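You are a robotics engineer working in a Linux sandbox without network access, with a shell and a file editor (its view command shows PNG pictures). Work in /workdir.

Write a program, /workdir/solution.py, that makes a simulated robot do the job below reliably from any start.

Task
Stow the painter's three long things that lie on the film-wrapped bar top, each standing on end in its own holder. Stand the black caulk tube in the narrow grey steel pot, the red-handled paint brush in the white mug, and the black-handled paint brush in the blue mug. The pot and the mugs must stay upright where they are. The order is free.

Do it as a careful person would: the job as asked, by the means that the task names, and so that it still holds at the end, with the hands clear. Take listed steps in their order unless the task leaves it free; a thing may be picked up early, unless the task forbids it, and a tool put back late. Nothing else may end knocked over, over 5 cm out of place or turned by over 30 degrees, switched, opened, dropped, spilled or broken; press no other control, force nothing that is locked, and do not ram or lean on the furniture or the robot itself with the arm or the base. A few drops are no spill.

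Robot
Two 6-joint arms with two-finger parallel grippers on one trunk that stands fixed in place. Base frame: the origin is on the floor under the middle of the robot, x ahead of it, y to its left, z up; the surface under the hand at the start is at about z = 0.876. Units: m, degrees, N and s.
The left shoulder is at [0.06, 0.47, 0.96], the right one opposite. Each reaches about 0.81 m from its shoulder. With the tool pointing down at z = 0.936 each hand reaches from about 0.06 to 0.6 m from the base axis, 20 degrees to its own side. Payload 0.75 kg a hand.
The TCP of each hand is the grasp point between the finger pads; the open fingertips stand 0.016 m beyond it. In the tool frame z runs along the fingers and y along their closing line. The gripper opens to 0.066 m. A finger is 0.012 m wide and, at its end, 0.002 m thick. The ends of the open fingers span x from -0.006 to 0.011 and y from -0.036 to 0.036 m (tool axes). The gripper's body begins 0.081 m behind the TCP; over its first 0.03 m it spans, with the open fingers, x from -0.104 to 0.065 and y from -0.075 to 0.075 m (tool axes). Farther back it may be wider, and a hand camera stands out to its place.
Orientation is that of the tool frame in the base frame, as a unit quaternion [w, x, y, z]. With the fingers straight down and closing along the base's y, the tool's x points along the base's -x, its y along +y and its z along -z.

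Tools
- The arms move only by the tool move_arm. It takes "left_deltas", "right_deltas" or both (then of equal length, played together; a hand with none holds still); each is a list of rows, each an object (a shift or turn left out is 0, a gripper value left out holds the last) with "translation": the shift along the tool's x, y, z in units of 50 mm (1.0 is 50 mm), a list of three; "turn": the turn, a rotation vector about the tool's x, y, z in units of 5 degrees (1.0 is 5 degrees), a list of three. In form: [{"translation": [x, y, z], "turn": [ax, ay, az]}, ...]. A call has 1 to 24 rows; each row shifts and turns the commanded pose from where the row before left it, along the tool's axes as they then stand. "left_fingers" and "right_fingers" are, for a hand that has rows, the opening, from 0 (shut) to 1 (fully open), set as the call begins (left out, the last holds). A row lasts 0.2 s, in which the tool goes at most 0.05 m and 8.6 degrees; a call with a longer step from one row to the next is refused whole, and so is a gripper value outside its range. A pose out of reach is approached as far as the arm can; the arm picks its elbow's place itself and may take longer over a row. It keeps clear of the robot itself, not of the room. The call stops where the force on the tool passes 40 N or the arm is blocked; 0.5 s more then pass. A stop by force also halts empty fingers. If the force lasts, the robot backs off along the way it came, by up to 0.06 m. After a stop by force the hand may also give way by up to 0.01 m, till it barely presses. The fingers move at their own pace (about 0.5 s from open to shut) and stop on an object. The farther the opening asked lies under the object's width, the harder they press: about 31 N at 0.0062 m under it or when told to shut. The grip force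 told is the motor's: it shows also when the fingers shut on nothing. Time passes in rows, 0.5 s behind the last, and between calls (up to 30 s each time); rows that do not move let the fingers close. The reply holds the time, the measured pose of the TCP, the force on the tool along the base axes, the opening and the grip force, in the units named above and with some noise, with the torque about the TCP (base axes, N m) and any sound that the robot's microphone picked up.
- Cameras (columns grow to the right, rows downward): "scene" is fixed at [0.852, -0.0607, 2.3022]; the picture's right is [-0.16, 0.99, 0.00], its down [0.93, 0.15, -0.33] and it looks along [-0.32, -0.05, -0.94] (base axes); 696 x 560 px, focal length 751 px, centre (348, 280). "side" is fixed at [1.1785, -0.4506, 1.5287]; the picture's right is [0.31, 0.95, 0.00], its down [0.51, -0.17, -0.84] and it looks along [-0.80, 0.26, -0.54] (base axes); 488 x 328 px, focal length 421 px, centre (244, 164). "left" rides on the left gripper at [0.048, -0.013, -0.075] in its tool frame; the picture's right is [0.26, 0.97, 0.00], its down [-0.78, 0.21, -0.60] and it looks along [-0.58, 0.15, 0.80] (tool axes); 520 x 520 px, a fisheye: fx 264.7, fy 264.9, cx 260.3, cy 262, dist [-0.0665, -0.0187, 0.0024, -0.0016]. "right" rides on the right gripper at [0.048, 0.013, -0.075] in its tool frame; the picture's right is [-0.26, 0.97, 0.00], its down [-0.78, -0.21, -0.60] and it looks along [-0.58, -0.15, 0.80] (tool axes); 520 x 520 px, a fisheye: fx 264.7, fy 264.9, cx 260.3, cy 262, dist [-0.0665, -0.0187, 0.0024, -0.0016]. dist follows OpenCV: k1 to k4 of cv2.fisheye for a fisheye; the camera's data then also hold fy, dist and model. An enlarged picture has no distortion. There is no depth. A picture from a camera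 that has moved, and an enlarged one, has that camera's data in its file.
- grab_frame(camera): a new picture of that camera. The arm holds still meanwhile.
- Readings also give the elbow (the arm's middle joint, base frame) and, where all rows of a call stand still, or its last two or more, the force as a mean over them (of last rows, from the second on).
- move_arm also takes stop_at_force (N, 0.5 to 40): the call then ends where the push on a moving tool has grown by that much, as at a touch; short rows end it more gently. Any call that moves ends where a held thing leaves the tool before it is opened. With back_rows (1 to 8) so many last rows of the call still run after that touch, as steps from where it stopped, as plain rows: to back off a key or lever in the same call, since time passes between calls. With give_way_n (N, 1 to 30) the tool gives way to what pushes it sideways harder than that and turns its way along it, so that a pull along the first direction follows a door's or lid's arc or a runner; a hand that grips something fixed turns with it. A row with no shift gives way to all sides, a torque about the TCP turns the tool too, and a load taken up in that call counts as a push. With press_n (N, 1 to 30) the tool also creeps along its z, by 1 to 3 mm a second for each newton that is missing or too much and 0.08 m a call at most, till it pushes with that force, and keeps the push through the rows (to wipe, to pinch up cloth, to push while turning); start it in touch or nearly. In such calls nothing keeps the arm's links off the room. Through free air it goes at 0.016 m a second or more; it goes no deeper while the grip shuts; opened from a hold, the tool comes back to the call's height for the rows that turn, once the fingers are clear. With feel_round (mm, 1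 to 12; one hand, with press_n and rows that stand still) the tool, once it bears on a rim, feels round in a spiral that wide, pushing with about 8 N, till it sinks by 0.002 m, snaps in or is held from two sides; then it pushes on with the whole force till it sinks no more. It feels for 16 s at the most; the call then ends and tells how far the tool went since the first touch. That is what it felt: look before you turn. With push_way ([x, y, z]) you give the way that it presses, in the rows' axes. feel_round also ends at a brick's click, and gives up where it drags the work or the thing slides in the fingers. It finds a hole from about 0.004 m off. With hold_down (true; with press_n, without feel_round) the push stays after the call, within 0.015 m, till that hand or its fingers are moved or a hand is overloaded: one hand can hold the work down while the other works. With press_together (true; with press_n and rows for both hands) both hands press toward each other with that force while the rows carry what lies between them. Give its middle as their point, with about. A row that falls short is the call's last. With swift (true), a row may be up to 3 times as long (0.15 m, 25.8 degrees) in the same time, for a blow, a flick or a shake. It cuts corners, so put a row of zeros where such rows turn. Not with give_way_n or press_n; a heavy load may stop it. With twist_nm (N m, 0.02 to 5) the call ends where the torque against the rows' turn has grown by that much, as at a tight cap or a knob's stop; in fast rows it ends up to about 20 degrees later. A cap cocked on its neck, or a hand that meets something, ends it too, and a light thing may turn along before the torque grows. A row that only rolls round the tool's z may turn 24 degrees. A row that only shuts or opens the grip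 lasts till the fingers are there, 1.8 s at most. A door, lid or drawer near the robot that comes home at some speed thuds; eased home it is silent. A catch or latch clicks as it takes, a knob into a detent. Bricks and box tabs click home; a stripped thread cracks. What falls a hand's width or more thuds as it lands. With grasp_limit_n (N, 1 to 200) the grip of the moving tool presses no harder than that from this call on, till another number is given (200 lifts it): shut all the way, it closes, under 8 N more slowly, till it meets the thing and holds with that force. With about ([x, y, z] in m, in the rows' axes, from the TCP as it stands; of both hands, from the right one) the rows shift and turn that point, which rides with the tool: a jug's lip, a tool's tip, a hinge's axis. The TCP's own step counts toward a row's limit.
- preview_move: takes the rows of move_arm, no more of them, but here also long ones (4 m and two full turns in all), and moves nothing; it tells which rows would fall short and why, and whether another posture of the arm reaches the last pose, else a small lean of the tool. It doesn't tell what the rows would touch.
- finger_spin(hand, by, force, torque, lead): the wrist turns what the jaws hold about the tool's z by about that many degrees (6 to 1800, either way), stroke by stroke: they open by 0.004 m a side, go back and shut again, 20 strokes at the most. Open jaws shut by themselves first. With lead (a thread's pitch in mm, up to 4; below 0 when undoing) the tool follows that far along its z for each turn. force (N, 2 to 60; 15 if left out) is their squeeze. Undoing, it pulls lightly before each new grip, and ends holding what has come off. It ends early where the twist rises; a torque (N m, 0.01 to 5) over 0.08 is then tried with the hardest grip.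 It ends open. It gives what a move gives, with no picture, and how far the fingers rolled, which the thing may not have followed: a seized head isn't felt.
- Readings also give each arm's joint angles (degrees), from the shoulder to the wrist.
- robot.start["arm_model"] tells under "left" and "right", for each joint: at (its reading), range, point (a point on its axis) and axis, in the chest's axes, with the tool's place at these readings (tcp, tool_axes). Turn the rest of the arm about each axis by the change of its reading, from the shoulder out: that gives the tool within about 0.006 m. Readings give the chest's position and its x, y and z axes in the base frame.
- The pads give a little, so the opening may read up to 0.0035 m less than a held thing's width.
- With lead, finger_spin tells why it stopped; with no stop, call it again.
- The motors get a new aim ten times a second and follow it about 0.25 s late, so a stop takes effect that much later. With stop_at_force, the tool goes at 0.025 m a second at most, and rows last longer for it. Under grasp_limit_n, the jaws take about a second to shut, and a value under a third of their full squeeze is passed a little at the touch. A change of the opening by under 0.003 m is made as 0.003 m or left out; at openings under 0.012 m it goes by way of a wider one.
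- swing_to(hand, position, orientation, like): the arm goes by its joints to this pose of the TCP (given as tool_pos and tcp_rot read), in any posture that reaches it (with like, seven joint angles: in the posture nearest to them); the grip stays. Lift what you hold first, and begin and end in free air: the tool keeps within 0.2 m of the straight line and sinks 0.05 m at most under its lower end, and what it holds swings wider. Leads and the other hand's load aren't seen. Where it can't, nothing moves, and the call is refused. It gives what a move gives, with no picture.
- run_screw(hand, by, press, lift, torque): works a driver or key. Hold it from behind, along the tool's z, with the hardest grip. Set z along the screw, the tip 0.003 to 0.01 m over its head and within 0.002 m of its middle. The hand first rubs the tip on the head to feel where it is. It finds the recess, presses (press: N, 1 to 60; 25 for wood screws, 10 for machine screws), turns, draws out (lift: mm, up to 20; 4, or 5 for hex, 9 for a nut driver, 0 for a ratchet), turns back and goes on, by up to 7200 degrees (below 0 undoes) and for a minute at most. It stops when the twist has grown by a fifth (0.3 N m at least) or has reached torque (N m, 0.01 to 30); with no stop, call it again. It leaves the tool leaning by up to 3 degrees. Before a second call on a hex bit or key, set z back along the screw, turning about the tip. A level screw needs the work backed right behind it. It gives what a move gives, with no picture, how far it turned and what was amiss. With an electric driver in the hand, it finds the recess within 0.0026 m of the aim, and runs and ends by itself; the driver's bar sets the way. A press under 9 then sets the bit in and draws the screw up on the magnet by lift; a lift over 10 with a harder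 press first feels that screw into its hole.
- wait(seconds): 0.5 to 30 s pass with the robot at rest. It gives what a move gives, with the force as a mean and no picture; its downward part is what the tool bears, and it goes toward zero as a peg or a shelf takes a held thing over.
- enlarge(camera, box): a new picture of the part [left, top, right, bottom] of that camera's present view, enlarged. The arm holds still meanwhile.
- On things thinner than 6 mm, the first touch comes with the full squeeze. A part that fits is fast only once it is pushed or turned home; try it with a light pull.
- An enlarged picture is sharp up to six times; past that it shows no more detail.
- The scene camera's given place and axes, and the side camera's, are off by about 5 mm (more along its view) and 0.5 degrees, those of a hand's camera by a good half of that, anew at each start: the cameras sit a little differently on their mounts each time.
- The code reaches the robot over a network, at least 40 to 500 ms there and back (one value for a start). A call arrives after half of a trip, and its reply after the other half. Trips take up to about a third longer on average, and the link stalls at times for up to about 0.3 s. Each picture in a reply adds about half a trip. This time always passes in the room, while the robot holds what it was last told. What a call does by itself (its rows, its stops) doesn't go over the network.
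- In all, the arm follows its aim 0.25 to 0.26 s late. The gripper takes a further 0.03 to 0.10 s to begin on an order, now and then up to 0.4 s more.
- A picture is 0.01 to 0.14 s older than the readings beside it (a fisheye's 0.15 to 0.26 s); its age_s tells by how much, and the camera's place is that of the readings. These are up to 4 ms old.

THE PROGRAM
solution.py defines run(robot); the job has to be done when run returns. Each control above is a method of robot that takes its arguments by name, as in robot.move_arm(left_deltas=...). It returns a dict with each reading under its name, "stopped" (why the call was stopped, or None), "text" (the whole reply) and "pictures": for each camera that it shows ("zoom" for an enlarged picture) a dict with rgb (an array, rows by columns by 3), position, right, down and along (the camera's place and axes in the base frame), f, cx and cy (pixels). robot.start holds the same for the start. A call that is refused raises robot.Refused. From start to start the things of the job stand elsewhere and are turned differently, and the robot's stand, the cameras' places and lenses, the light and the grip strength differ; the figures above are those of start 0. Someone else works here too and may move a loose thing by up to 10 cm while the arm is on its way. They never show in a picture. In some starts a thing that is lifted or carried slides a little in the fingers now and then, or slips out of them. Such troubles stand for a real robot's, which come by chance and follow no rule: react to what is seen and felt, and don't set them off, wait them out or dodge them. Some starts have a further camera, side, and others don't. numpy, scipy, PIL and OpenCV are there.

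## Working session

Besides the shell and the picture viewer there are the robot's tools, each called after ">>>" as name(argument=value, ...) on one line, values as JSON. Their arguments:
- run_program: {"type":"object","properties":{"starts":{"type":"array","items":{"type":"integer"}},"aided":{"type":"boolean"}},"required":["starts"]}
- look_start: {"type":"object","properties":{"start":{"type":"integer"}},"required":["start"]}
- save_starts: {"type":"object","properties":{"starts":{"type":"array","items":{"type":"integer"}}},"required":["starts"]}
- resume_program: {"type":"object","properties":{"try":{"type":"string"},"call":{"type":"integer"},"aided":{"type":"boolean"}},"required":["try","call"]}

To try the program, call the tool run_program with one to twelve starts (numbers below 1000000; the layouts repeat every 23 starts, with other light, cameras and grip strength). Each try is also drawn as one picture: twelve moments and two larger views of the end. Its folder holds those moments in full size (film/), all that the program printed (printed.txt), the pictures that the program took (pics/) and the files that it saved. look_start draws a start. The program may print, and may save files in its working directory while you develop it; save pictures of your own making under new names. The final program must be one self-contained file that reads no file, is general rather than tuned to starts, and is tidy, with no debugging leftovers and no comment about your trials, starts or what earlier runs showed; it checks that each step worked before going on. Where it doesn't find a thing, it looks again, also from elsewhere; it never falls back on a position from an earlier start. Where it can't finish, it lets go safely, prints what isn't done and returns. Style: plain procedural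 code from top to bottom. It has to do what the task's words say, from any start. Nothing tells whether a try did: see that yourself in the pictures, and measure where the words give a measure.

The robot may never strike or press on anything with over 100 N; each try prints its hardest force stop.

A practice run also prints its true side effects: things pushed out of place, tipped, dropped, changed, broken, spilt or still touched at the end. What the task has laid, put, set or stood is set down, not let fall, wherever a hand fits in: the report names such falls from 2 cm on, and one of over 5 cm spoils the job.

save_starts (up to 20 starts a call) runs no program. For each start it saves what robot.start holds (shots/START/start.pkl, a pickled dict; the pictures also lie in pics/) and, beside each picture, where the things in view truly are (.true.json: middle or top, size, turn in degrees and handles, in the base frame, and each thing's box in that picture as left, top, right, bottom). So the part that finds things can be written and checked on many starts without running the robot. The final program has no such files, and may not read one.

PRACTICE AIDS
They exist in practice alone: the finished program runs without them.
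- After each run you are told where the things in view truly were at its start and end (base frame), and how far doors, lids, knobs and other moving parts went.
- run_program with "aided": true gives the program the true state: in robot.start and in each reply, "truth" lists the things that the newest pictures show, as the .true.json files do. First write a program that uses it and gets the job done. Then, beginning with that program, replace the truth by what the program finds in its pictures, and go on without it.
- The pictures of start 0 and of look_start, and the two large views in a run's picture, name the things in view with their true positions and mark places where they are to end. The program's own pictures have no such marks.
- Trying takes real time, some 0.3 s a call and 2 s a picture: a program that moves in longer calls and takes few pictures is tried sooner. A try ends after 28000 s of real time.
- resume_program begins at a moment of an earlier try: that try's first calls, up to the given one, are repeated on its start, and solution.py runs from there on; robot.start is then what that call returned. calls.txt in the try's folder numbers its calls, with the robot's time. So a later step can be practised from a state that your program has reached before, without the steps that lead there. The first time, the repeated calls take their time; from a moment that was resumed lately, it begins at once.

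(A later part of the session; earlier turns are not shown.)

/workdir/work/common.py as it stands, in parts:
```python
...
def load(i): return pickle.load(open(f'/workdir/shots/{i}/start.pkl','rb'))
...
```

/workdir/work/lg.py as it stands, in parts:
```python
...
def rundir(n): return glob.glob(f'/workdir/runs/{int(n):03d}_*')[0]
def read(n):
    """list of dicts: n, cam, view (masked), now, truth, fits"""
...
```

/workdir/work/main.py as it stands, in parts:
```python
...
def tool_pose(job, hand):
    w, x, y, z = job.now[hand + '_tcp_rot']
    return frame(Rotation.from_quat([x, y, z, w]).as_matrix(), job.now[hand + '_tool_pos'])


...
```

```bash
cd /workdir/work; sed -n 800,1200p main.py; cat harness.py; cat lg.py; cat pr.sh; ls ../runs
```

```text
        if kind not in job.missing and trace(view, kind, before[kind], 0.002)['usable'].mean() > 0.65:
            score, pose = search_near(view, kind, before[kind], 0.02, 0.003)
            if score > SURE:
                view = note(kind, pose)
            else:
                job.missing.add(kind)
    for kind in kinds:
        if kind in job.missing:
            score, pose = search_bar(view, kind)
            if score > SURE:
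                view = note(kind, pose)
    if 'broom' not in job.poses:
        score, pose = find_broom(view)
        if score > SURE:
            job.poses['broom'] = pose
    return any(np.linalg.norm((before[kind] - job.poses[kind])[:3, 3]) > 0.02 for kind in before)


def find_things(job):
    """Survey the bar with both arms out of the way, and look from elsewhere for whatever is missing."""
    for hand in SIDE:
        park(job, hand)
    view = fixed_view(job, 'scene')
    for kind in list(job.stowed):
        if search_bar(view, kind)[0] > SURE + 0.08:
            job.stowed.remove(kind)
            job.missing |= {kind, HOME[kind]}
    survey(job, view)
    if job.missing and 'side' in job.robot.start['pictures']:
        survey(job, fixed_view(job, 'side'), job.missing)
    for hand, aside in itertools.product(SIDE, (0.12, 0.32)):
        if job.missing:
            outward = turn(np.radians(-50) * EY) @ frame(np.diag([1, -1, -1]))
            travel(job, hand, shift([0.4, -aside * SIDE[hand], 1.2]) @ outward)
            survey(job, hand_view(job, hand), job.missing)
            park(job, hand)


def find_again(job, view, kind):
    """A thing's pose as a hand's camera sees it, provided that it is still about where it was."""
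    score, pose = search_near(view, kind, job.poses[kind], 0.05, 0.012)
    moved = np.linalg.norm((key_point(kind, pose) - key_point(kind, job.poses[kind]))[:2])
    if score > 0.35 and moved < 0.03 + 0.005 * job.setbacks:
        return pose
    job.missing.add(kind)
    survey(job, view, [kind])
    raise Setback('the %s is not where it was' % NAME[kind])


def correct_scene(job, kind, pose):
    """The hand's camera has found a thing at pose: put the scene camera's error right by it."""
    error = (key_point(kind, pose) - key_point(kind, job.poses[kind])) * [1, 1, 0]
    if np.linalg.norm(job.offset + error) < 0.035:
        job.offset = job.offset + error
        job.poses = {other: shift(error) @ job.poses[other] for other in job.poses}


def held_pose(job, hand):
    return tool_pose(job, hand) @ inv(job.grip)


def see_held(job, hand, view):
    """Measure the grip as it is now: the thing may have slid or swung between the fingers."""
    kind, tool = job.held, tool_pose(job, hand)
    swung = [tool @ turn(swing * EY) @ inv(job.grip) for swing in np.radians(np.arange(-36, 37, 6))]
    if kind == 'tube':
        # The yellow ring fixes the upper end; only an enlarged picture shows the foot's thin edge well.
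        ring = RING * EZ + RADIUS[kind] * np.array([heading(a) for a in np.linspace(-1, 1, 15)])
        guesses = [max((pose @ shift(slid * EZ) for slid in np.arange(-0.04, 0.04, 0.002)),
                       key=lambda guess: colour_share(view, place(guess, ring), 'yellow') or 0) for pose in swung]
        _, pose = best_fit([view], kind, guesses, (0.004, 0.003, 0.004, 0.02, 0.05, 0), COARSE[2:])
        for radius, swing in ((0.08, 16), (0.04, 2)):
            views = [view, close_view(job, hand, view, pose[:3, 3], radius)]
            guesses = [pose @ turn(a * EY, RING * EZ) for a in np.radians(np.arange(-swing, swing + 1))]
            _, pose = best_fit(views, kind, guesses, (0.003, 0.003, 0.003, 0.02, 0.02, 0), FINE)
    else:
        guesses = [pose @ shift(slid * EZ) for pose in swung for slid in np.arange(-0.03, 0.035, 0.01)]
        _, pose = best_fit([view], kind, guesses, (0.004, 0.003, 0.008, 0.03, 0.08, 0.05))
    job.poses[kind], job.grip = pose, inv(pose) @ tool


def unmoved(job, hand, view, tolerance):
    """Whether the held thing's edges next to the camera are still where the known grip puts them."""
    edge = trace(view, job.held, held_pose(job, hand), 0.004)
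    near = (edge['points'][:, 2] > GRIP_AT[job.held] - 0.02) & (edge['strength'] > 0.5)
    return near.sum() > 4 and np.median(np.abs(edge['offset'] / edge['scale'])[near]) < tolerance


def see_holder(job, hand, view, pose, freedom):
    """The held thing's holder in an enlarged picture: its likeness and its pose."""
    holder = HOME[job.held]
    close = close_view(job, hand, view, key_point(holder, pose) - 0.015 * EZ, RADIUS[holder] + 0.025)
    close = hiding_thing(close, job.held, held_pose(job, hand))
    return best_fit([close], holder, [pose], freedom, (0.008, 0.005) + FINE)


def see_standing(job, hand, kind, pose):
    """Whether a thing stands in its holder, which the hand's camera saw at pose. Notes how it leans."""
    holder, view = HOME[kind], hand_view(job, hand)
    _, pose = best_fit([hiding_thing(view, kind, job.poses[kind])], holder, [pose], (0.006, 0.006, 0.002, 0.01, 0.01, 0))
    face, guesses = job.poses[kind][:3, 0] @ pose[:3, :3], []
    reach, leans = (0.003, [2]) if kind == 'tube' else (BORE[holder] - 0.008, [8, 16, 24, 32])
    for a, lean in itertools.product(np.radians(np.arange(0, 360, 20)), np.radians(leans)):
        axis = np.cos(lean) * EZ + np.sin(lean) * heading(a)
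        foot = FLOOR[holder] * EZ + (reach - (LENGTH[holder] - FLOOR[holder]) * np.tan(lean)) * heading(a)
        guesses.append(pose @ posed(kind, foot + KEY[kind] * axis, axis, face))
    score, thing = best_fit([hiding_thing(view, holder, pose)], kind, guesses, (0.005, 0.005, 0.005, 0.05, 0.05, 0.3))
    seat = inv(pose) @ thing
    job.poses[kind] = shift(job.poses[holder][:3, 3]) @ seat
    return score > 0.25 and seat[2, 3] < 0.03 and np.linalg.norm(seat[:2, 3]) < BORE[holder] + 0.01


# ---------------------------------------------------------------- the steps

def pick(job, hand, kind, grip):
    """Take a lying thing and lift it."""
    travel(job, hand, raised(hand, job.poses[kind] @ grip, LOOK))
    if survey(job, fixed_view(job, 'scene')):
        raise Setback('something on the bar was moved')
    pose = find_again(job, hand_view(job, hand), kind)
    for height in (0.06, 0.03, 0):
        pose = posed(kind, key_point(kind, pose), unit(pose[:3, 2] * [1, 1, 0]))
        if height:
            settle(job, hand, raised(hand, pose @ grip, height), 0.003)
            score, pose = search_near(hand_view(job, hand), kind, pose, 0.015, 0.012)
            if score < 0.25:
                raise Setback('the %s is not where it was' % NAME[kind])
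    correct_scene(job, kind, pose)
    if creep(job, hand, pose @ grip, 0.002) > 0.008:
        raise Setback('the fingers do not get down round the %s' % NAME[kind])
    set_fingers(job, hand, 0)
    if abs(job.now[hand + '_width'] - 2 * RADIUS[kind] + 0.002) > 0.007:
        raise Setback('the fingers missed the %s' % NAME[kind])
    job.held, job.grip = kind, grip
    tool, load = tool_pose(job, hand), load_balls(kind, grip)
    lifts = np.array([raised(hand, shift(aside * heading(a)) @ tool, 0.06)
                      for aside in (0, 0.015) for a in np.radians(np.arange(0, 360, 45))])
    costs = hazard(job, hand, inverse(hand, lifts), obstacles(job, hand, [kind]), load)[0]
    settle(job, hand, lifts[costs.argmin()], 0.006, pace=0.4)
    see_held(job, hand, hand_view(job, hand))


def carry(job, hand):
    """Bring the held thing upright over its holder. Returns the seat, and the holder's pose as the hand sees it."""
    kind, holder, grip = job.held, HOME[job.held], job.grip
    job.poses[kind] = held_pose(job, hand)
    survey(job, fixed_view(job, 'scene'))
    cost, seat = best_seat(job, hand, kind, grip)
    if not np.isfinite(cost):
        raise Setback('the %s hand does not reach the %s' % (hand, NAME[holder]))
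    over = shift(job.poses[holder][:3, 3] + (LENGTH[holder] + HOVER) * EZ) @ seat @ grip @ peek(hand, kind)
    travel(job, hand, over, load_balls(kind, grip), [kind])
    view = hand_view(job, hand)
    see_held(job, hand, view)
    slid, swung = map(np.linalg.norm, difference(grip, job.grip))
    if slid > 0.012 or swung > np.radians(6):
        raise Setback('the %s moved in the fingers' % NAME[kind])
    if survey(job, fixed_view(job, 'scene')):
        raise Setback('something on the bar was moved')
    pose = find_again(job, hiding_thing(view, kind, job.poses[kind]), holder)
    return seat, see_holder(job, hand, view, pose, (0.004, 0.004, 0.006, 0.03, 0.03, 0))[1]


def insert(job, hand, seat, pose):
    """Lower the held thing into its holder till it stands on the bottom, or take it out again.

    Returns the holder's pose as last seen.
    """
    def goal_for(gap):
        height = place(inv(pose) @ tool_pose(job, hand), tip)[2] - FLOOR[holder]
        return shift((depth + gap - height) * EZ) @ pose @ shift(height * EZ) @ seat @ job.grip

    kind, holder, tip = job.held, HOME[job.held], inv(job.grip)[:3, 3]
    depth = LENGTH[holder] - FLOOR[holder]
    for gap, tolerance in STAGES[kind]:
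        if creep(job, hand, goal_for(gap), tolerance, tip) > 0.01:
            break
        view = hand_view(job, hand)
        score, seen = see_holder(job, hand, view, pose, (0.004, 0.004, 3e-4, 0.001, 0.001, 0))
        if score > 0.3 and unmoved(job, hand, view, 0.7 * tolerance):
            pose = seen
        elif gap > 0:
            break
    else:
        if creep(job, hand, goal_for(-depth - 0.006), 0.003, tip) < 0.018:
            return pose
    creep(job, hand, goal_for(HOVER), 0.003, tip, way=1)
    raise Setback('the %s did not go into the %s' % (NAME[kind], NAME[holder]))


def release(job, hand):
    """Ease the push on a thing that has been set down, and let go of it."""
    job.poses[job.held] = held_pose(job, hand)
    move(job, hand, shift(0.012 * EZ) @ tool_pose(job, hand), 0.3)
    let_go(job, hand)


def stand(job, hand):
    """Stand the held thing in its holder, and check that it stays there."""
    kind = job.held
    seat, pose = carry(job, hand)
    try:
        pose = insert(job, hand, seat, pose)
        release(job, hand)
    except Setback:
        if job.held:
            raise
        let_go(job, hand)
    if not see_standing(job, hand, kind, pose):
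        job.missing.add(kind)
        raise Setback('the %s is not seen standing in the %s' % (NAME[kind], NAME[HOME[kind]]))
    job.missing.discard(kind)
    job.stowed.append(kind)


def lay_down(job, hand):
    """Lay the held thing on a free part of the bar, if possible where it can be taken to its holder from."""
    kind, load = job.held, load_balls(job.held, job.grip)
    options = []
    for spot in free_spots(job, hand, kind):
        cost = pick_cost(job, hand, kind, spot, job.grip)
        if np.isfinite(cost):
            options.append((cost, spot))
    options = sorted(options, key=lambda option: option[0])[:40]
    options = [(cost + min(best_grip(job, kind, spot)[0], 99), spot) for cost, spot in options]
    for _, spot in sorted(options, key=lambda option: option[0])[:4]:
        try:
            travel(job, hand, raised(hand, spot @ job.grip, 0.05), load, [kind])
            settle(job, hand, shift(0.025 * EZ) @ spot @ job.grip, 0.004)
            break
        except Setback:
            if not job.held:
                raise
    tool = tool_pose(job, hand)
    creep(job, hand, shift((TOP - tool[2, 3]) * EZ) @ tool, 0.003)
    job.missing.add(kind)
    release(job, hand)


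def run(robot):
    job = SimpleNamespace(robot=robot, now=robot.start, poses={}, missing=set(KINDS), ground=[],
                          offset=np.zeros(3), held=None, grip=None, stowed=[], setbacks=0)
    picks, patience = dict.fromkeys(HOME, 0), 0
    for count in range(50):
        try:
            if job.held and patience > 0 and count < 40:
                patience -= 1
                stand(job, hand)
                job.setbacks = 0
            elif job.held:
                lay_down(job, hand)
            else:
                find_things(job)
                left = [kind for kind in HOME if kind not in job.stowed and picks[kind] < 5
                        and not job.missing & {kind, HOME[kind]}]
                if not left or count >= 40:
                    break
                kind = min(left, key=lambda kind: picks[kind] // 2)
                picks[kind], patience = picks[kind] + 1, 6
                cost, hand, grip = best_grip(job, kind, job.poses[kind])
                if not np.isfinite(cost):
                    raise Setback('neither hand can get at the %s' % NAME[kind])
                pick(job, hand, kind, grip)
        except (Setback, robot.Refused) as setback:
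            job.setbacks += 1
            print('Setback: %s.' % setback)
    for kind in HOME:
        done = 'Done' if kind in job.stowed else 'NOT done'
        print('%s: the %s in the %s.' % (done, NAME[kind], NAME[HOME[kind]]))


# ======================= development harness
import pickle as _pickle, traceback as _tb
_LOG = []
def _f(x, n=1): return np.array2string(np.round(np.asarray(x, float), n), separator=',').replace(' ', '')
def _pp(kind, p): return '%s ax%s' % (_f(key_point(kind, p) * 1000, 0), _f(p[:3, 2], 3))
class _R:
    def __init__(s, r): s.r, s.start, s.Refused, s.n, s.pic = r, r.start, r.Refused, 0, 0
    def __getattr__(s, name):
        def f(**kw):
            out = getattr(s.r, name)(**kw); s.n += 1
            _LOG.append(('call', s.n, name, kw, {k: v for k, v in out.items() if k != 'pictures'},
                         {c: {k: (cv2.imencode('.png', v)[1] if k == 'rgb' else v) for k, v in p.items()} for c, p in out.get('pictures', {}).items()}))
            if name == 'move_arm':
                h = 'left' if 'left_deltas' in kw else 'right'
                extra = {k: v for k, v in kw.items() if 'deltas' not in k}
                if extra or out['stopped'] or 'reach' in out['text'] or _VERBOSE:
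                    print('  #%d t%.0f %s rows %d %s pos %s F %s w %.4f %s %s' % (s.n, out['time_s'], h, len(kw[h + '_deltas']), extra, _f(np.array(out[h + '_tool_pos']) * 1000), _f(out[h + '_force'], 0), out[h + '_width'], out['stopped'] or '', [l for l in out['text'].split('\n') if 'reach' in l] or ''))
            elif name == 'grab_frame': print('  #%d picture %s' % (s.n, kw['camera']))
            return out
        return f
_VERBOSE = False
def _wrap(name, show):
    g = globals().get(name)
    if g is None: return
    def f(*a, **k):
        out = g(*a, **k)
        try: show(a, out)
        except Exception as e: print('show', name, repr(e))
        return out
    globals()[name] = f
def _s1(a, o):
    _LOG.append(('fit', a[1], o[0], o[1])); print('    near %s %.2f %s' % (a[1], o[0], _pp(a[1], o[1])))
_wrap('search_near', _s1)
_wrap('search_bar', lambda a, o: print('    bar %s %.2f %s' % (a[1], o[0], _pp(a[1], o[1]))))
_wrap('find_broom', lambda a, o: print('    broom %.2f %s' % (o[0], _pp('broom', o[1]))))
def _s2(a, o):
    job, kind = a[0], a[0].held; g = job.grip; p = job.poses[kind]; sc = likeness(a[2], kind, p); _LOG.append(('held', kind, sc, p))
    print('    held %s %.2f tcp in thing %s tilt %.1f side %.1f foot %s ax %s' % (kind, sc, _f(g[:3, 3] * 1000), np.degrees(np.arcsin(-g[2, 2])), np.degrees(np.arcsin(g[2, 1])), _f(p[:3, 3] * 1000), _f(p[:3, 2], 3)))
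_wrap('see_held', _s2)
_LAST = []
_wrap('best_fit', lambda a, o: _LAST.append(o))
def _s5(a, o):
    job = a[0]; e = trace(a[2], job.held, held_pose(job, a[1]), 0.004); near = (e['points'][:, 2] > GRIP_AT[job.held] - 0.02) & (e['strength'] > 0.5)
    print('    unmoved', o, 'n %d median %.2f mm' % (near.sum(), 1000 * np.median(np.abs(e['offset'] / e['scale'])[near])))
_wrap('unmoved', _s5)
_wrap('creep', lambda a, o: print('    CREEP short %.1f' % (o * 1000)))
_wrap('best_grip', lambda a, o: print('PLAN %s cost %.2f %s tilt %.0f' % (a[1], o[0], o[1], np.degrees(np.arcsin(-o[2][2, 2])))))
_wrap('correct_scene', lambda a, o: print('    offset', _f(a[0].offset * 1000)))
def _s4(a, o):
    job, kind = a[0], a[0].held; o = o[1]; p = tool_pose(job, a[1]) @ inv(job.grip); rel = inv(o) @ p
    _LOG.append(('held', kind, 0, p)); _LOG.append(('fit', HOME[kind], _LAST[-1][0], o))
    print('    SIGHT %.2f holder %s foot in holder %s ax %s' % (_LAST[-1][0], _pp(HOME[kind], o), _f(rel[:3, 3] * 1000), _f(rel[:3, 2], 3)))
_wrap('see_holder', _s4)
def _s3(a, o):
    kind = a[2]; _LOG.append(('fit', HOME[kind], *_LAST[-2])); _LOG.append(('held', kind, *_LAST[-1])); rel = inv(_LAST[-2][1]) @ _LAST[-1][1]
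    print('    STAND', kind, o, 'holder %.2f thing %.2f foot %s ax %s' % (_LAST[-2][0], _LAST[-1][0], _f(rel[:3, 3] * 1000), _f(rel[:3, 2], 2)))
_wrap('see_standing', _s3)
_run = run
def run(robot):
    _LOG.append(('call', 0, 'start', {}, {k: v for k, v in robot.start.items() if k != 'pictures'}, {}))
    try: _run(_R(robot))
    except Exception: print(_tb.format_exc())
    finally: _pickle.dump(_LOG, open('log.pkl', 'wb'))
import pickle,sys,glob
from ov import *
def rundir(n): return glob.glob(f'/workdir/runs/{int(n):03d}_*')[0]
def read(n):
    """list of dicts: n, cam, view (masked), now, truth, fits"""
    L=pickle.load(open(rundir(n)+'/log.pkl','rb')); out=[]; now={}
    for e in L:
        if e[0]=='call':
            now={**now,**e[4]}
            for c,p in e[5].items():
                p=dict(p,rgb=cv2.imdecode(p['rgb'],1))
                out.append(dict(n=e[1],cam=c,pic=p,now=now,truth=e[4].get('truth'),fits=[]))
        elif out: out[-1]['fits'].append(e)
    return out
def job_of(e):
    class R:
        def grab_frame(s,camera): return {'pictures':{camera:e['pic']}}
    return SimpleNamespace(robot=R(),now=e['now'],poses={},offset=np.zeros(3),held=None,stowed=[],missing=set(),ground=[],setbacks=0)
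def view_of(e):
    if e['cam']=='zoom': return prepare(e['pic'])
    return hand_view(job_of(e),e['cam']) if e['cam'] in SIDE else fixed_view(job_of(e),e['cam'])
if __name__=='__main__':
    E=read(sys.argv[1]); want=[int(a) for a in sys.argv[4:]]
    ims=[];lab=[]
    for e in E:
        if (want and e['n'] not in want) or (not want and e['cam'] in ('scene','side')): continue
        ims.append(overlay(view_of(e),[(f[1],f[3],(0,255,0) if f[0]=='fit' else (255,0,255)) for f in e['fits']],2))
        lab.append(f"{e['n']} "+' '.join(f'{f[1]} {f[2]:.2f}' for f in e['fits']))
    sheet(ims,int(sys.argv[2]),int(sys.argv[3]),'a.png',lab)
#!/bin/bash
# pr.sh RUN START : compact log
grep -v -E "^    near (blue|white|pot|red|black|tube) .*@|picture scene|^PLAN.*XX" ../runs/$(printf %03d $1)_start$2/printed.txt | sed -E 's/ \(the readings are from after the stop\).*//; s/stopped in row ([0-9]+) \((left|right) hand\): the force on the tool passed its limit at/STOP r\1/' | cut -c1-170
003_start0
004_start0
005_start1
006_start1
007_start1
008_start2
009_start1
010_start1
011_start1
012_start1
012_start10
012_start4
```

```bash
cd /workdir/work; python3 - <<'E'
s=open('lg.py').read()
s=s.replace("def rundir(n): return glob.glob(f'/workdir/runs/{int(n):03d}_*')[0]","def rundir(n):\n    n=str(n)\n    if ':' in n:\n        a,b=n.split(':'); return f'/workdir/runs/{int(a):03d}_start{b}'\n    return glob.glob(f'/workdir/runs/{int(n):03d}_*')[0]")
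open('lg.py','w').write(s)
E
cat zv.py st.py h3.py ov.py; ./pr.sh 12 1 | head -90
```

```text
from lg import *
E=read(sys.argv[1]); want=[int(a) for a in sys.argv[4:]]
E=[e for e in E if not want or e['n'] in want]
sheet([e['pic']['rgb'] for e in E],int(sys.argv[2]),int(sys.argv[3]),'a.png',[e['n'] for e in E])
from lg import *
L=pickle.load(open(rundir(sys.argv[1])+'/log.pkl','rb'))
a,b=int(sys.argv[2]),int(sys.argv[3])
now=None; cmd={}
np.set_printoptions(precision=1,suppress=True,linewidth=200)
for e in L:
    if e[0]!='call': continue
    if now is None:
        now=e[4]; j=SimpleNamespace(now=now); cmd={h:tool_pose(j,h) for h in SIDE}; continue
    if e[2]!='move_arm': continue
    h='left' if 'left_deltas' in e[3] else 'right'
    c0=cmd[h].copy()
    for r in e[3][h+'_deltas']:
        cmd[h]=cmd[h]@shift(np.array(r['translation'])*.05)@turn(np.radians(np.array(r.get('turn',[0,0,0]))*5))
    j0=SimpleNamespace(now=now); now=e[4]; j=SimpleNamespace(now=now)
    t0,t=tool_pose(j0,h),tool_pose(j,h)
    if now['stopped']: cmd[h]=t
    if a<=e[1]<=b:
        qc=np.degrees(inverse(h,cmd[h])); qm=np.degrees(inverse(h,t)); q0=np.degrees(inverse(h,t0)); qc0=np.degrees(inverse(h,c0))
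        print(e[1],'dcmd',(cmd[h]-c0)[:3,3]*1000,'dpos',(t-t0)[:3,3]*1000,'dqc',np.array2string(qc-qc0,precision=2),'dq',np.array2string(qm-q0,precision=2),'lag',np.array2string(qc-qm,precision=2))
from lg import *
import main
for r,n in ((10,19),(10,24),(11,21),(11,26)):
    E={e['n']:e for e in read(r)}; e=E[n]; v=view_of(e); job=job_of(e); job.held='tube'; job.grip=grip_for('tube',np.radians(15))
    main.close_view=lambda job,hand,view,p,rad: without_gripper(job,hand,view_of(E[n+1]))
    main.see_held(job,'right',v); g=job.grip
    print(r,n,np.round(g[:3,3]*1000,1),'tilt %.1f side %.1f'%(np.degrees(np.arcsin(-g[2,2])),np.degrees(np.arcsin(g[2,1]))),likeness(v,'tube',job.poses['tube']),likeness(view_of(E[n+1]),'tube',job.poses['tube']))
from main import *
def overlay(v,items,scale=3,box=None,edges=False,span=0.003):
    im=cv2.resize(v['rgb'],None,fx=scale,fy=scale,interpolation=cv2.INTER_CUBIC)
    if 'clear' in v:
        m=cv2.resize(v['clear'],None,fx=scale,fy=scale,interpolation=cv2.INTER_NEAREST)<0.5
        im[m]=(im[m]*0.7+np.array([0,40,70])).astype(np.uint8)
    allp=[]
    for kind,pose,*c in items:
        _,at,n,_=drawn(v,kind,pose,lambda X:project(v,X))
        for a in at: cv2.circle(im,tuple(np.rint((a+0.5)*scale-0.5).astype(int).clip(-9999,9999).tolist()),2,c[0] if c else (0,255,0),-1)
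        allp.append(at)
    if box=='auto':
        p=np.vstack(allp); c=(p.min(0)+p.max(0))/2; h=max((p.max(0)-p.min(0)).max()/2*1.2,20)
        M=np.array([[1,0,-(c[0]-h)*scale],[0,1,-(c[1]-h)*scale]]); im=cv2.warpAffine(im,M,(int(2*h*scale),)*2)
    return im
def sheet(ims,cols,size,path,labels=None):
    ims=[cv2.resize(i,(size,size),interpolation=cv2.INTER_AREA) for i in ims]
    if labels:
        for i,l in zip(ims,labels): cv2.putText(i,str(l),(4,16),0,0.5,(255,255,0),1)
    while len(ims)%cols: ims.append(ims[0]*0)
    cv2.imwrite(path,np.vstack([np.hstack(ims[k:k+cols]) for k in range(0,len(ims),cols)])[...,::-1])
    bar blue 0.78 [606.,68.,975.] ax[-0.023,-0.003,1.]
    bar white 0.76 [496.,309.,975.] ax[-0.008,-0.006,1.]
    bar pot 0.72 [637.,-397.,977.] ax[0.01,-0.001,1.]
    bar tube 0.60 [501.,-226.,903.] ax[-0.013,-0.999,-0.042]
    bar red 0.86 [410.,153.,892.] ax[-0.999,-0.015,0.034]
    bar black 0.65 [408.,76.,891.] ax[-0.999,0.002,0.032]
    broom 0.74 [642.,239.,972.] ax[0.645,-0.133,-0.752]
PLAN tube cost 0.50 right tilt 15
    near blue 0.78 [606.,67.,976.] ax[-0.023,-0.003,1.]
    near white 0.76 [495.,308.,976.] ax[-0.008,-0.005,1.]
    near pot 0.73 [638.,-397.,975.] ax[0.01,-0.001,1.]
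    near red 0.86 [411.,153.,892.] ax[-0.999,-0.015,0.033]
    near black 0.66 [408.,76.,891.] ax[-0.999,-0.004,0.042]
  #7 picture right
    near tube 0.68 [493.,-233.,901.] ax[0.005,-0.999,-0.043]
  #10 picture right
    near tube 0.67 [492.,-233.,903.] ax[0.003,-1.,-0.029]
  #12 picture right
    near tube 0.63 [492.,-233.,903.] ax[0.005,-0.999,-0.032]
    offset [-8.1,-6.9,0.]
    CREEP short -1.6
  #18 t29 right rows 4 {'right_fingers': 0} pos [491.9,-231.7,898.4] F [-6.,-2.,5.] w 0.0434  
  #21 picture right
    held tube 0.31 tcp in thing [-6.4,2.1,129.8] tilt 12.3 side -0.1 foot [481.4,-113.8,969.1] ax [0.006,-0.999,-0.043]
    near blue 0.78 [597.,60.,977.] ax[-0.024,-0.004,1.]
    near white 0.77 [487.,300.,977.] ax[-0.008,-0.005,1.]
    near pot 0.72 [630.,-404.,974.] ax[0.01,-0.002,1.]
    near red 0.86 [402.,147.,892.] ax[-0.999,-0.014,0.032]
    near black 0.65 [400.,69.,891.] ax[-1.,0.004,0.029]
  #27 picture right
    held tube 0.11 tcp in thing [1.4,2.7,163.7] tilt 36.2 side -0.5 foot [612.3,-475.6,1004.9] ax [-0.224,0.338,0.914]
Setback: the caulk tube moved in the fingers.
    near blue 0.79 [597.,59.,978.] ax[-0.024,-0.004,1.]
    near white 0.77 [487.,300.,978.] ax[-0.007,-0.005,1.]
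    near red 0.86 [402.,147.,892.] ax[-0.999,-0.014,0.034]
    near black 0.65 [400.,69.,890.] ax[-1.,0.004,0.028]
  #33 picture right
    held tube 0.22 tcp in thing [-2.8,1.1,199.2] tilt 37.9 side -0.1 foot [582.2,-436.6,995.3] ax [-0.023,0.014,1.]
Setback: the caulk tube moved in the fingers.
    near blue 0.79 [597.,59.,979.] ax[-0.024,-0.004,1.]
    near white 0.77 [487.,299.,979.] ax[-0.007,-0.005,1.]
    near red 0.86 [402.,147.,892.] ax[-0.999,-0.015,0.033]
    near black 0.65 [400.,70.,890.] ax[-1.,0.005,0.025]
  #39 picture right
    held tube 0.31 tcp in thing [-6.200e+00,-2.000e-01,2.391e+02] tilt 39.2 side 0.8 foot [590.3,-441.7,992.5] ax [-0.028,-0.007,1.]
Setback: the caulk tube moved in the fingers.
    near blue 0.79 [597.,59.,980.] ax[-0.024,-0.004,1.]
    near white 0.77 [486.,299.,980.] ax[-0.006,-0.005,1.]
    near red 0.86 [402.,147.,892.] ax[-0.999,-0.014,0.032]
    near black 0.65 [400.,70.,889.] ax[-0.999,-0.003,0.039]
  #44 picture right
    held tube 0.31 tcp in thing [-6.,-1.1,279.2] tilt 39.3 side 0.7 foot [604.7,-455.,996.5] ax [-0.009,0.003,1.]
Setback: the caulk tube moved in the fingers.
    near blue 0.79 [596.,59.,981.] ax[-0.024,-0.005,1.]
    near white 0.77 [486.,298.,981.] ax[-0.006,-0.005,1.]
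    near red 0.86 [402.,147.,892.] ax[-0.999,-0.014,0.032]
    near black 0.65 [400.,70.,889.] ax[-0.999,-0.003,0.04]
Setback: the right hand does not reach the steel pot.
    near blue 0.79 [596.,58.,981.] ax[-0.023,-0.005,1.]
    near white 0.77 [486.,298.,982.] ax[-0.006,-0.005,1.]
    near red 0.86 [402.,147.,892.] ax[-0.999,-0.015,0.033]
    near black 0.65 [400.,70.,889.] ax[-1.,0.006,0.022]
Setback: the right hand does not reach the steel pot.
PLAN tube cost 0.47 right tilt 15
PLAN tube cost 0.35 right tilt 15
PLAN tube cost 0.42 right tilt 15
PLAN tube cost 0.78 right tilt 15
PLAN tube cost 0.68 right tilt 15
PLAN tube cost 0.41 right tilt 15
PLAN tube cost 0.46 right tilt 15
PLAN tube cost 0.72 right tilt 15
PLAN tube cost 0.40 right tilt 15
PLAN tube cost 0.81 right tilt 15
PLAN tube cost 0.64 right tilt 15
PLAN tube cost 0.69 right tilt 15
PLAN tube cost 1.20 right tilt 15
PLAN tube cost 0.89 right tilt 15
PLAN tube cost 0.70 right tilt 15
PLAN tube cost 0.79 right tilt 15
PLAN tube cost 2.61 right tilt 15
  #55 t77 right rows 3 {} pos [491.6,-309.4,892.7] F [4.,0.,2.] w 0.0428 STOP r3 45 N
Setback: the right arm was stopped: STOP r3 45 N
PLAN tube cost 0.47 right tilt 15
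PLAN tube cost 0.35 right tilt 15
PLAN tube cost 0.42 right tilt 15
PLAN tube cost 0.78 right tilt 15
PLAN tube cost 0.68 right tilt 15
PLAN tube cost 0.41 right tilt 15
PLAN tube cost 0.46 right tilt 15
PLAN tube cost 0.72 right tilt 15
```

```bash
cd /workdir/work; python3 lg.py 12:1 3 600 19 20 21 27 28 29
```

```text
(no output)
```

View /workdir/work/a.png

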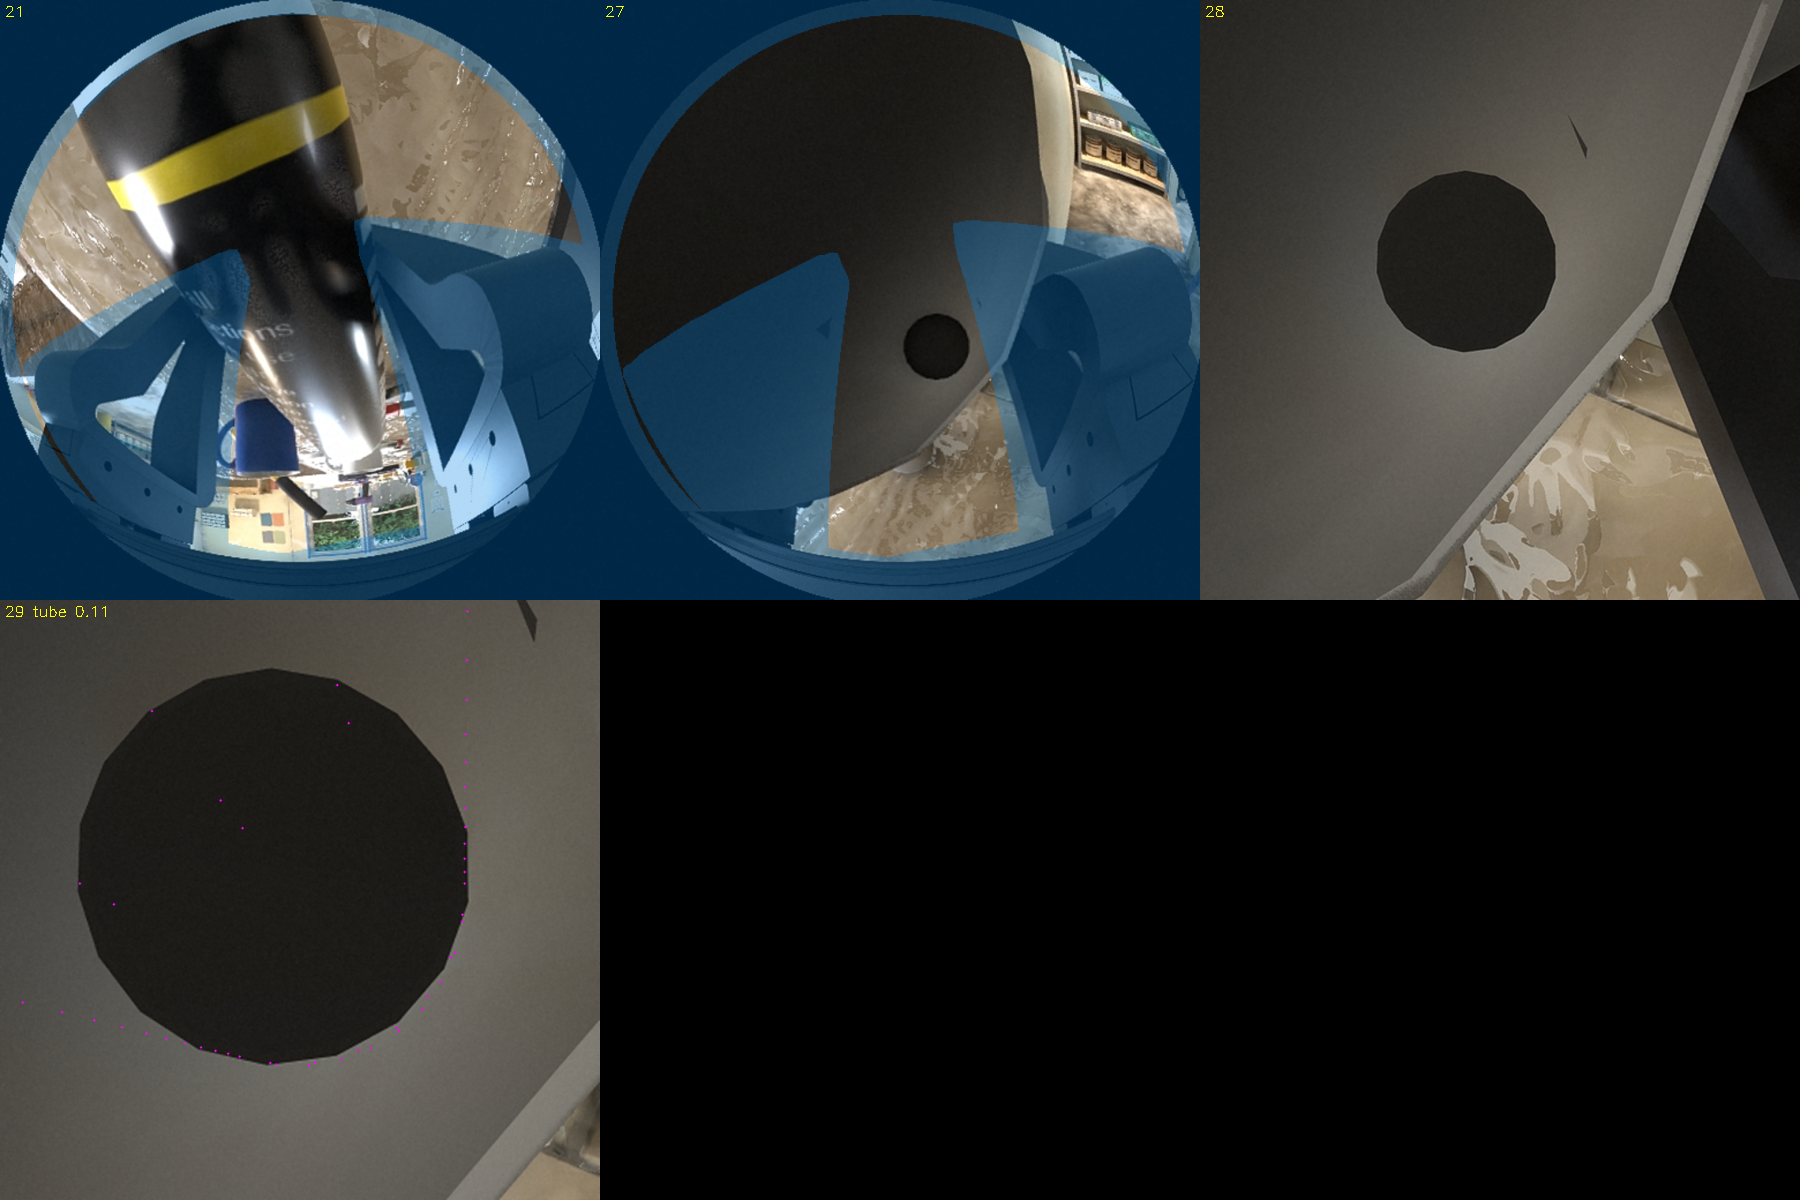

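```bash
cd /workdir/work; python3 - <<'E'
from lg import *
L=pickle.load(open(rundir('12:1')+'/log.pkl','rb'))
now={}
for e in L:
    if e[0]!='call': continue
    now={**now,**e[4]}
    if 17<=e[1]<=35:
        j=SimpleNamespace(now=now); T=tool_pose(j,'right')
        print(e[1],e[2],{k:(len(v) if 'deltas' in k else v) for k,v in e[3].items()},'t',now.get('time_s'),np.round(T[:3,3]*1000),'z',np.round(T[:3,2],2),'x',np.round(T[:3,0],2),now['right_width'],now['right_grasp_force'], now['right_force'])
        for t in e[4].get('truth') or []:
            if 'caulk' in str(t): print('     ',t)
E
ls ../runs/012_start1 ../runs/012_start1/film
```

```text
17 move_arm {'right_deltas': 2} t 27.4 [ 492. -232.  899.] z [-0.    0.26 -0.97] x [ 0.01 -0.97 -0.26] 0.066 0.2 [5.2, 1.7, 6.4]
      {'name': 'latex caulk tube', 'centre': [0.49, -0.241, 0.903], 'size': [0.048, 0.046, 0.28], 'yaw': 90.0, 'tilt': 93, 'foot_top_z': [0.873, 0.934]}
18 move_arm {'right_deltas': 4, 'right_fingers': 0} t 29.0 [ 492. -232.  898.] z [-0.    0.26 -0.97] x [ 0.01 -0.97 -0.26] 0.0434 22.8 [-5.5, -2.3, 4.7]
      {'name': 'latex caulk tube', 'centre': [0.492, -0.241, 0.903], 'size': [0.048, 0.046, 0.28], 'yaw': 93.0, 'tilt': 93, 'foot_top_z': [0.873, 0.934]}
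19 move_arm {'right_deltas': 8} t 31.2 [ 476. -243.  930.] z [-0.06  0.23 -0.97] x [-0.   -0.97 -0.23] 0.0434 22.8 [-1.5, 0.8, -14.0]
      {'name': 'latex caulk tube', 'centre': [0.477, -0.252, 0.935], 'size': [0.048, 0.046, 0.28], 'yaw': 144.0, 'tilt': 92, 'foot_top_z': [0.904, 0.966]}
20 move_arm {'right_deltas': 4} t 32.6 [ 480. -243.  957.] z [-0.01  0.26 -0.97] x [ 0.   -0.97 -0.26] 0.0434 23.0 [-0.3, 1.2, -11.7]
      {'name': 'latex caulk tube', 'centre': [0.48, -0.252, 0.962], 'size': [0.048, 0.046, 0.28], 'yaw': 92.0, 'tilt': 94, 'foot_top_z': [0.93, 0.994]}
21 grab_frame {'camera': 'right'} t 32.6 [ 480. -243.  957.] z [-0.01  0.26 -0.97] x [ 0.   -0.97 -0.26] 0.0434 23.0 [-0.3, 1.2, -11.7]
      {'name': 'latex caulk tube', 'centre': [0.48, -0.252, 0.962], 'size': [0.048, 0.046, 0.28], 'yaw': 92.0, 'tilt': 94, 'foot_top_z': [0.93, 0.995]}
22 enlarge {'camera': 'right', 'box': [195, 239, 401, 446]} t 32.6 [ 480. -243.  957.] z [-0.01  0.26 -0.97] x [ 0.   -0.97 -0.26] 0.0434 23.0 [-0.3, 1.2, -11.7]
      {'name': 'latex caulk tube', 'centre': [0.48, -0.252, 0.962], 'size': [0.048, 0.046, 0.28], 'yaw': 91.0, 'tilt': 94, 'foot_top_z': [0.93, 0.995]}
23 enlarge {'camera': 'right', 'box': [249, 318, 354, 423]} t 32.6 [ 480. -243.  957.] z [-0.01  0.26 -0.97] x [ 0.   -0.97 -0.26] 0.0434 23.0 [-0.3, 1.2, -11.7]
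      {'name': 'latex caulk tube', 'centre': [0.48, -0.252, 0.963], 'size': [0.048, 0.046, 0.28], 'yaw': 90.0, 'tilt': 94, 'foot_top_z': [0.93, 0.995]}
24 grab_frame {'camera': 'scene'} t 32.6 [ 480. -243.  957.] z [-0.01  0.26 -0.97] x [ 0.   -0.97 -0.26] 0.0434 23.0 [-0.3, 1.2, -11.7]
      {'name': 'latex caulk tube', 'centre': [0.48, -0.252, 0.963], 'size': [0.048, 0.046, 0.28], 'yaw': 89.0, 'tilt': 94, 'foot_top_z': [0.93, 0.995]}
25 move_arm {'right_deltas': 20} t 40.0 [ 563. -425. 1168.] z [ 0.55 -0.81 -0.23] x [ 0.09 -0.21  0.97] 0.0428 21.1 [-17.2, -7.1, -8.7]
      {'name': 'latex caulk tube', 'centre': [0.555, -0.416, 1.168], 'size': [0.048, 0.046, 0.28], 'yaw': -59.0, 'tilt': 27, 'foot_top_z': [1.031, 1.305]}
26 move_arm {'right_deltas': 3} t 41.2 [ 573. -421. 1154.] z [ 0.55 -0.81 -0.21] x [ 0.11 -0.18  0.98] 0.0428 21.4 [-16.5, -7.3, -8.5]
      {'name': 'latex caulk tube', 'centre': [0.565, -0.412, 1.153], 'size': [0.048, 0.046, 0.28], 'yaw': -58.0, 'tilt': 27, 'foot_top_z': [1.017, 1.289]}
27 grab_frame {'camera': 'right'} t 41.2 [ 573. -421. 1154.] z [ 0.55 -0.81 -0.21] x [ 0.11 -0.18  0.98] 0.0428 21.4 [-16.5, -7.3, -8.5]
      {'name': 'latex caulk tube', 'centre': [0.565, -0.412, 1.153], 'size': [0.048, 0.046, 0.28], 'yaw': -58.0, 'tilt': 27, 'foot_top_z': [1.017, 1.289]}
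28 enlarge {'camera': 'right', 'box': [211, 220, 377, 386]} t 41.2 [ 573. -421. 1154.] z [ 0.55 -0.81 -0.21] x [ 0.11 -0.18  0.98] 0.0428 21.4 [-16.5, -7.3, -8.5]
      {'name': 'latex caulk tube', 'centre': [0.565, -0.412, 1.153], 'size': [0.048, 0.046, 0.28], 'yaw': -58.0, 'tilt': 27, 'foot_top_z': [1.018, 1.289]}
29 enlarge {'camera': 'right', 'box': [252, 262, 336, 345]} t 41.2 [ 573. -421. 1154.] z [ 0.55 -0.81 -0.21] x [ 0.11 -0.18  0.98] 0.0428 21.4 [-16.5, -7.3, -8.5]
      {'name': 'latex caulk tube', 'centre': [0.565, -0.412, 1.153], 'size': [0.048, 0.046, 0.28], 'yaw': -58.0, 'tilt': 27, 'foot_top_z': [1.018, 1.289]}
30 grab_frame {'camera': 'scene'} t 41.2 [ 573. -421. 1154.] z [ 0.55 -0.81 -0.21] x [ 0.11 -0.18  0.98] 0.0428 21.4 [-16.5, -7.3, -8.5]
      {'name': 'latex caulk tube', 'centre': [0.565, -0.412, 1.153], 'size': [0.048, 0.046, 0.28], 'yaw': -58.0, 'tilt': 27, 'foot_top_z': [1.018, 1.289]}
31 move_arm {'right_deltas': 11} t 46.7 [ 585. -434. 1178.] z [ 0.64 -0.48 -0.6 ] x [ 0.49 -0.34  0.8 ] 0.0428 21.8 [-3.1, 0.6, -13.8]
      {'name': 'latex caulk tube', 'centre': [0.576, -0.428, 1.184], 'size': [0.048, 0.046, 0.28], 'yaw': -38.0, 'tilt': 3, 'foot_top_z': [1.043, 1.325]}
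32 move_arm {'right_deltas': 3} t 48.1 [ 579. -436. 1194.] z [ 0.66 -0.47 -0.59] x [ 0.48 -0.35  0.8 ] 0.0428 21.3 [9.7, 3.5, -5.2]
      {'name': 'latex caulk tube', 'centre': [0.57, -0.431, 1.2], 'size': [0.048, 0.046, 0.28], 'yaw': -37.0, 'tilt': 4, 'foot_top_z': [1.059, 1.342]}
33 grab_frame {'camera': 'right'} t 48.1 [ 579. -436. 1194.] z [ 0.66 -0.47 -0.59] x [ 0.48 -0.35  0.8 ] 0.0428 21.3 [9.7, 3.5, -5.2]
      {'name': 'latex caulk tube', 'centre': [0.569, -0.431, 1.202], 'size': [0.048, 0.046, 0.28], 'yaw': -37.0, 'tilt': 4, 'foot_top_z': [1.06, 1.344]}
34 enlarge {'camera': 'right', 'box': [223, 234, 369, 379]} t 48.1 [ 579. -436. 1194.] z [ 0.66 -0.47 -0.59] x [ 0.48 -0.35  0.8 ] 0.0428 21.3 [9.7, 3.5, -5.2]
      {'name': 'latex caulk tube', 'centre': [0.569, -0.431, 1.202], 'size': [0.048, 0.046, 0.28], 'yaw': -37.0, 'tilt': 4, 'foot_top_z': [1.061, 1.344]}
35 enlarge {'camera': 'right', 'box': [260, 269, 333, 343]} t 48.1 [ 579. -436. 1194.] z [ 0.66 -0.47 -0.59] x [ 0.48 -0.35  0.8 ] 0.0428 21.3 [9.7, 3.5, -5.2]
      {'name': 'latex caulk tube', 'centre': [0.569, -0.432, 1.203], 'size': [0.048, 0.046, 0.28], 'yaw': -37.0, 'tilt': 4, 'foot_top_z': [1.061, 1.344]}
../runs/012_start1:
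calls.txt
film
film.png
log.pkl
pics
printed.txt
solution.py

../runs/012_start1/film:
00_0s.png
01_29s.png
02_55s.png
03_75s.png
04_114s.png
05_160s.png
06_200s.png
07_277s.png
08_383s.png
09_475s.png
10_561s.png
11_651s.png
```

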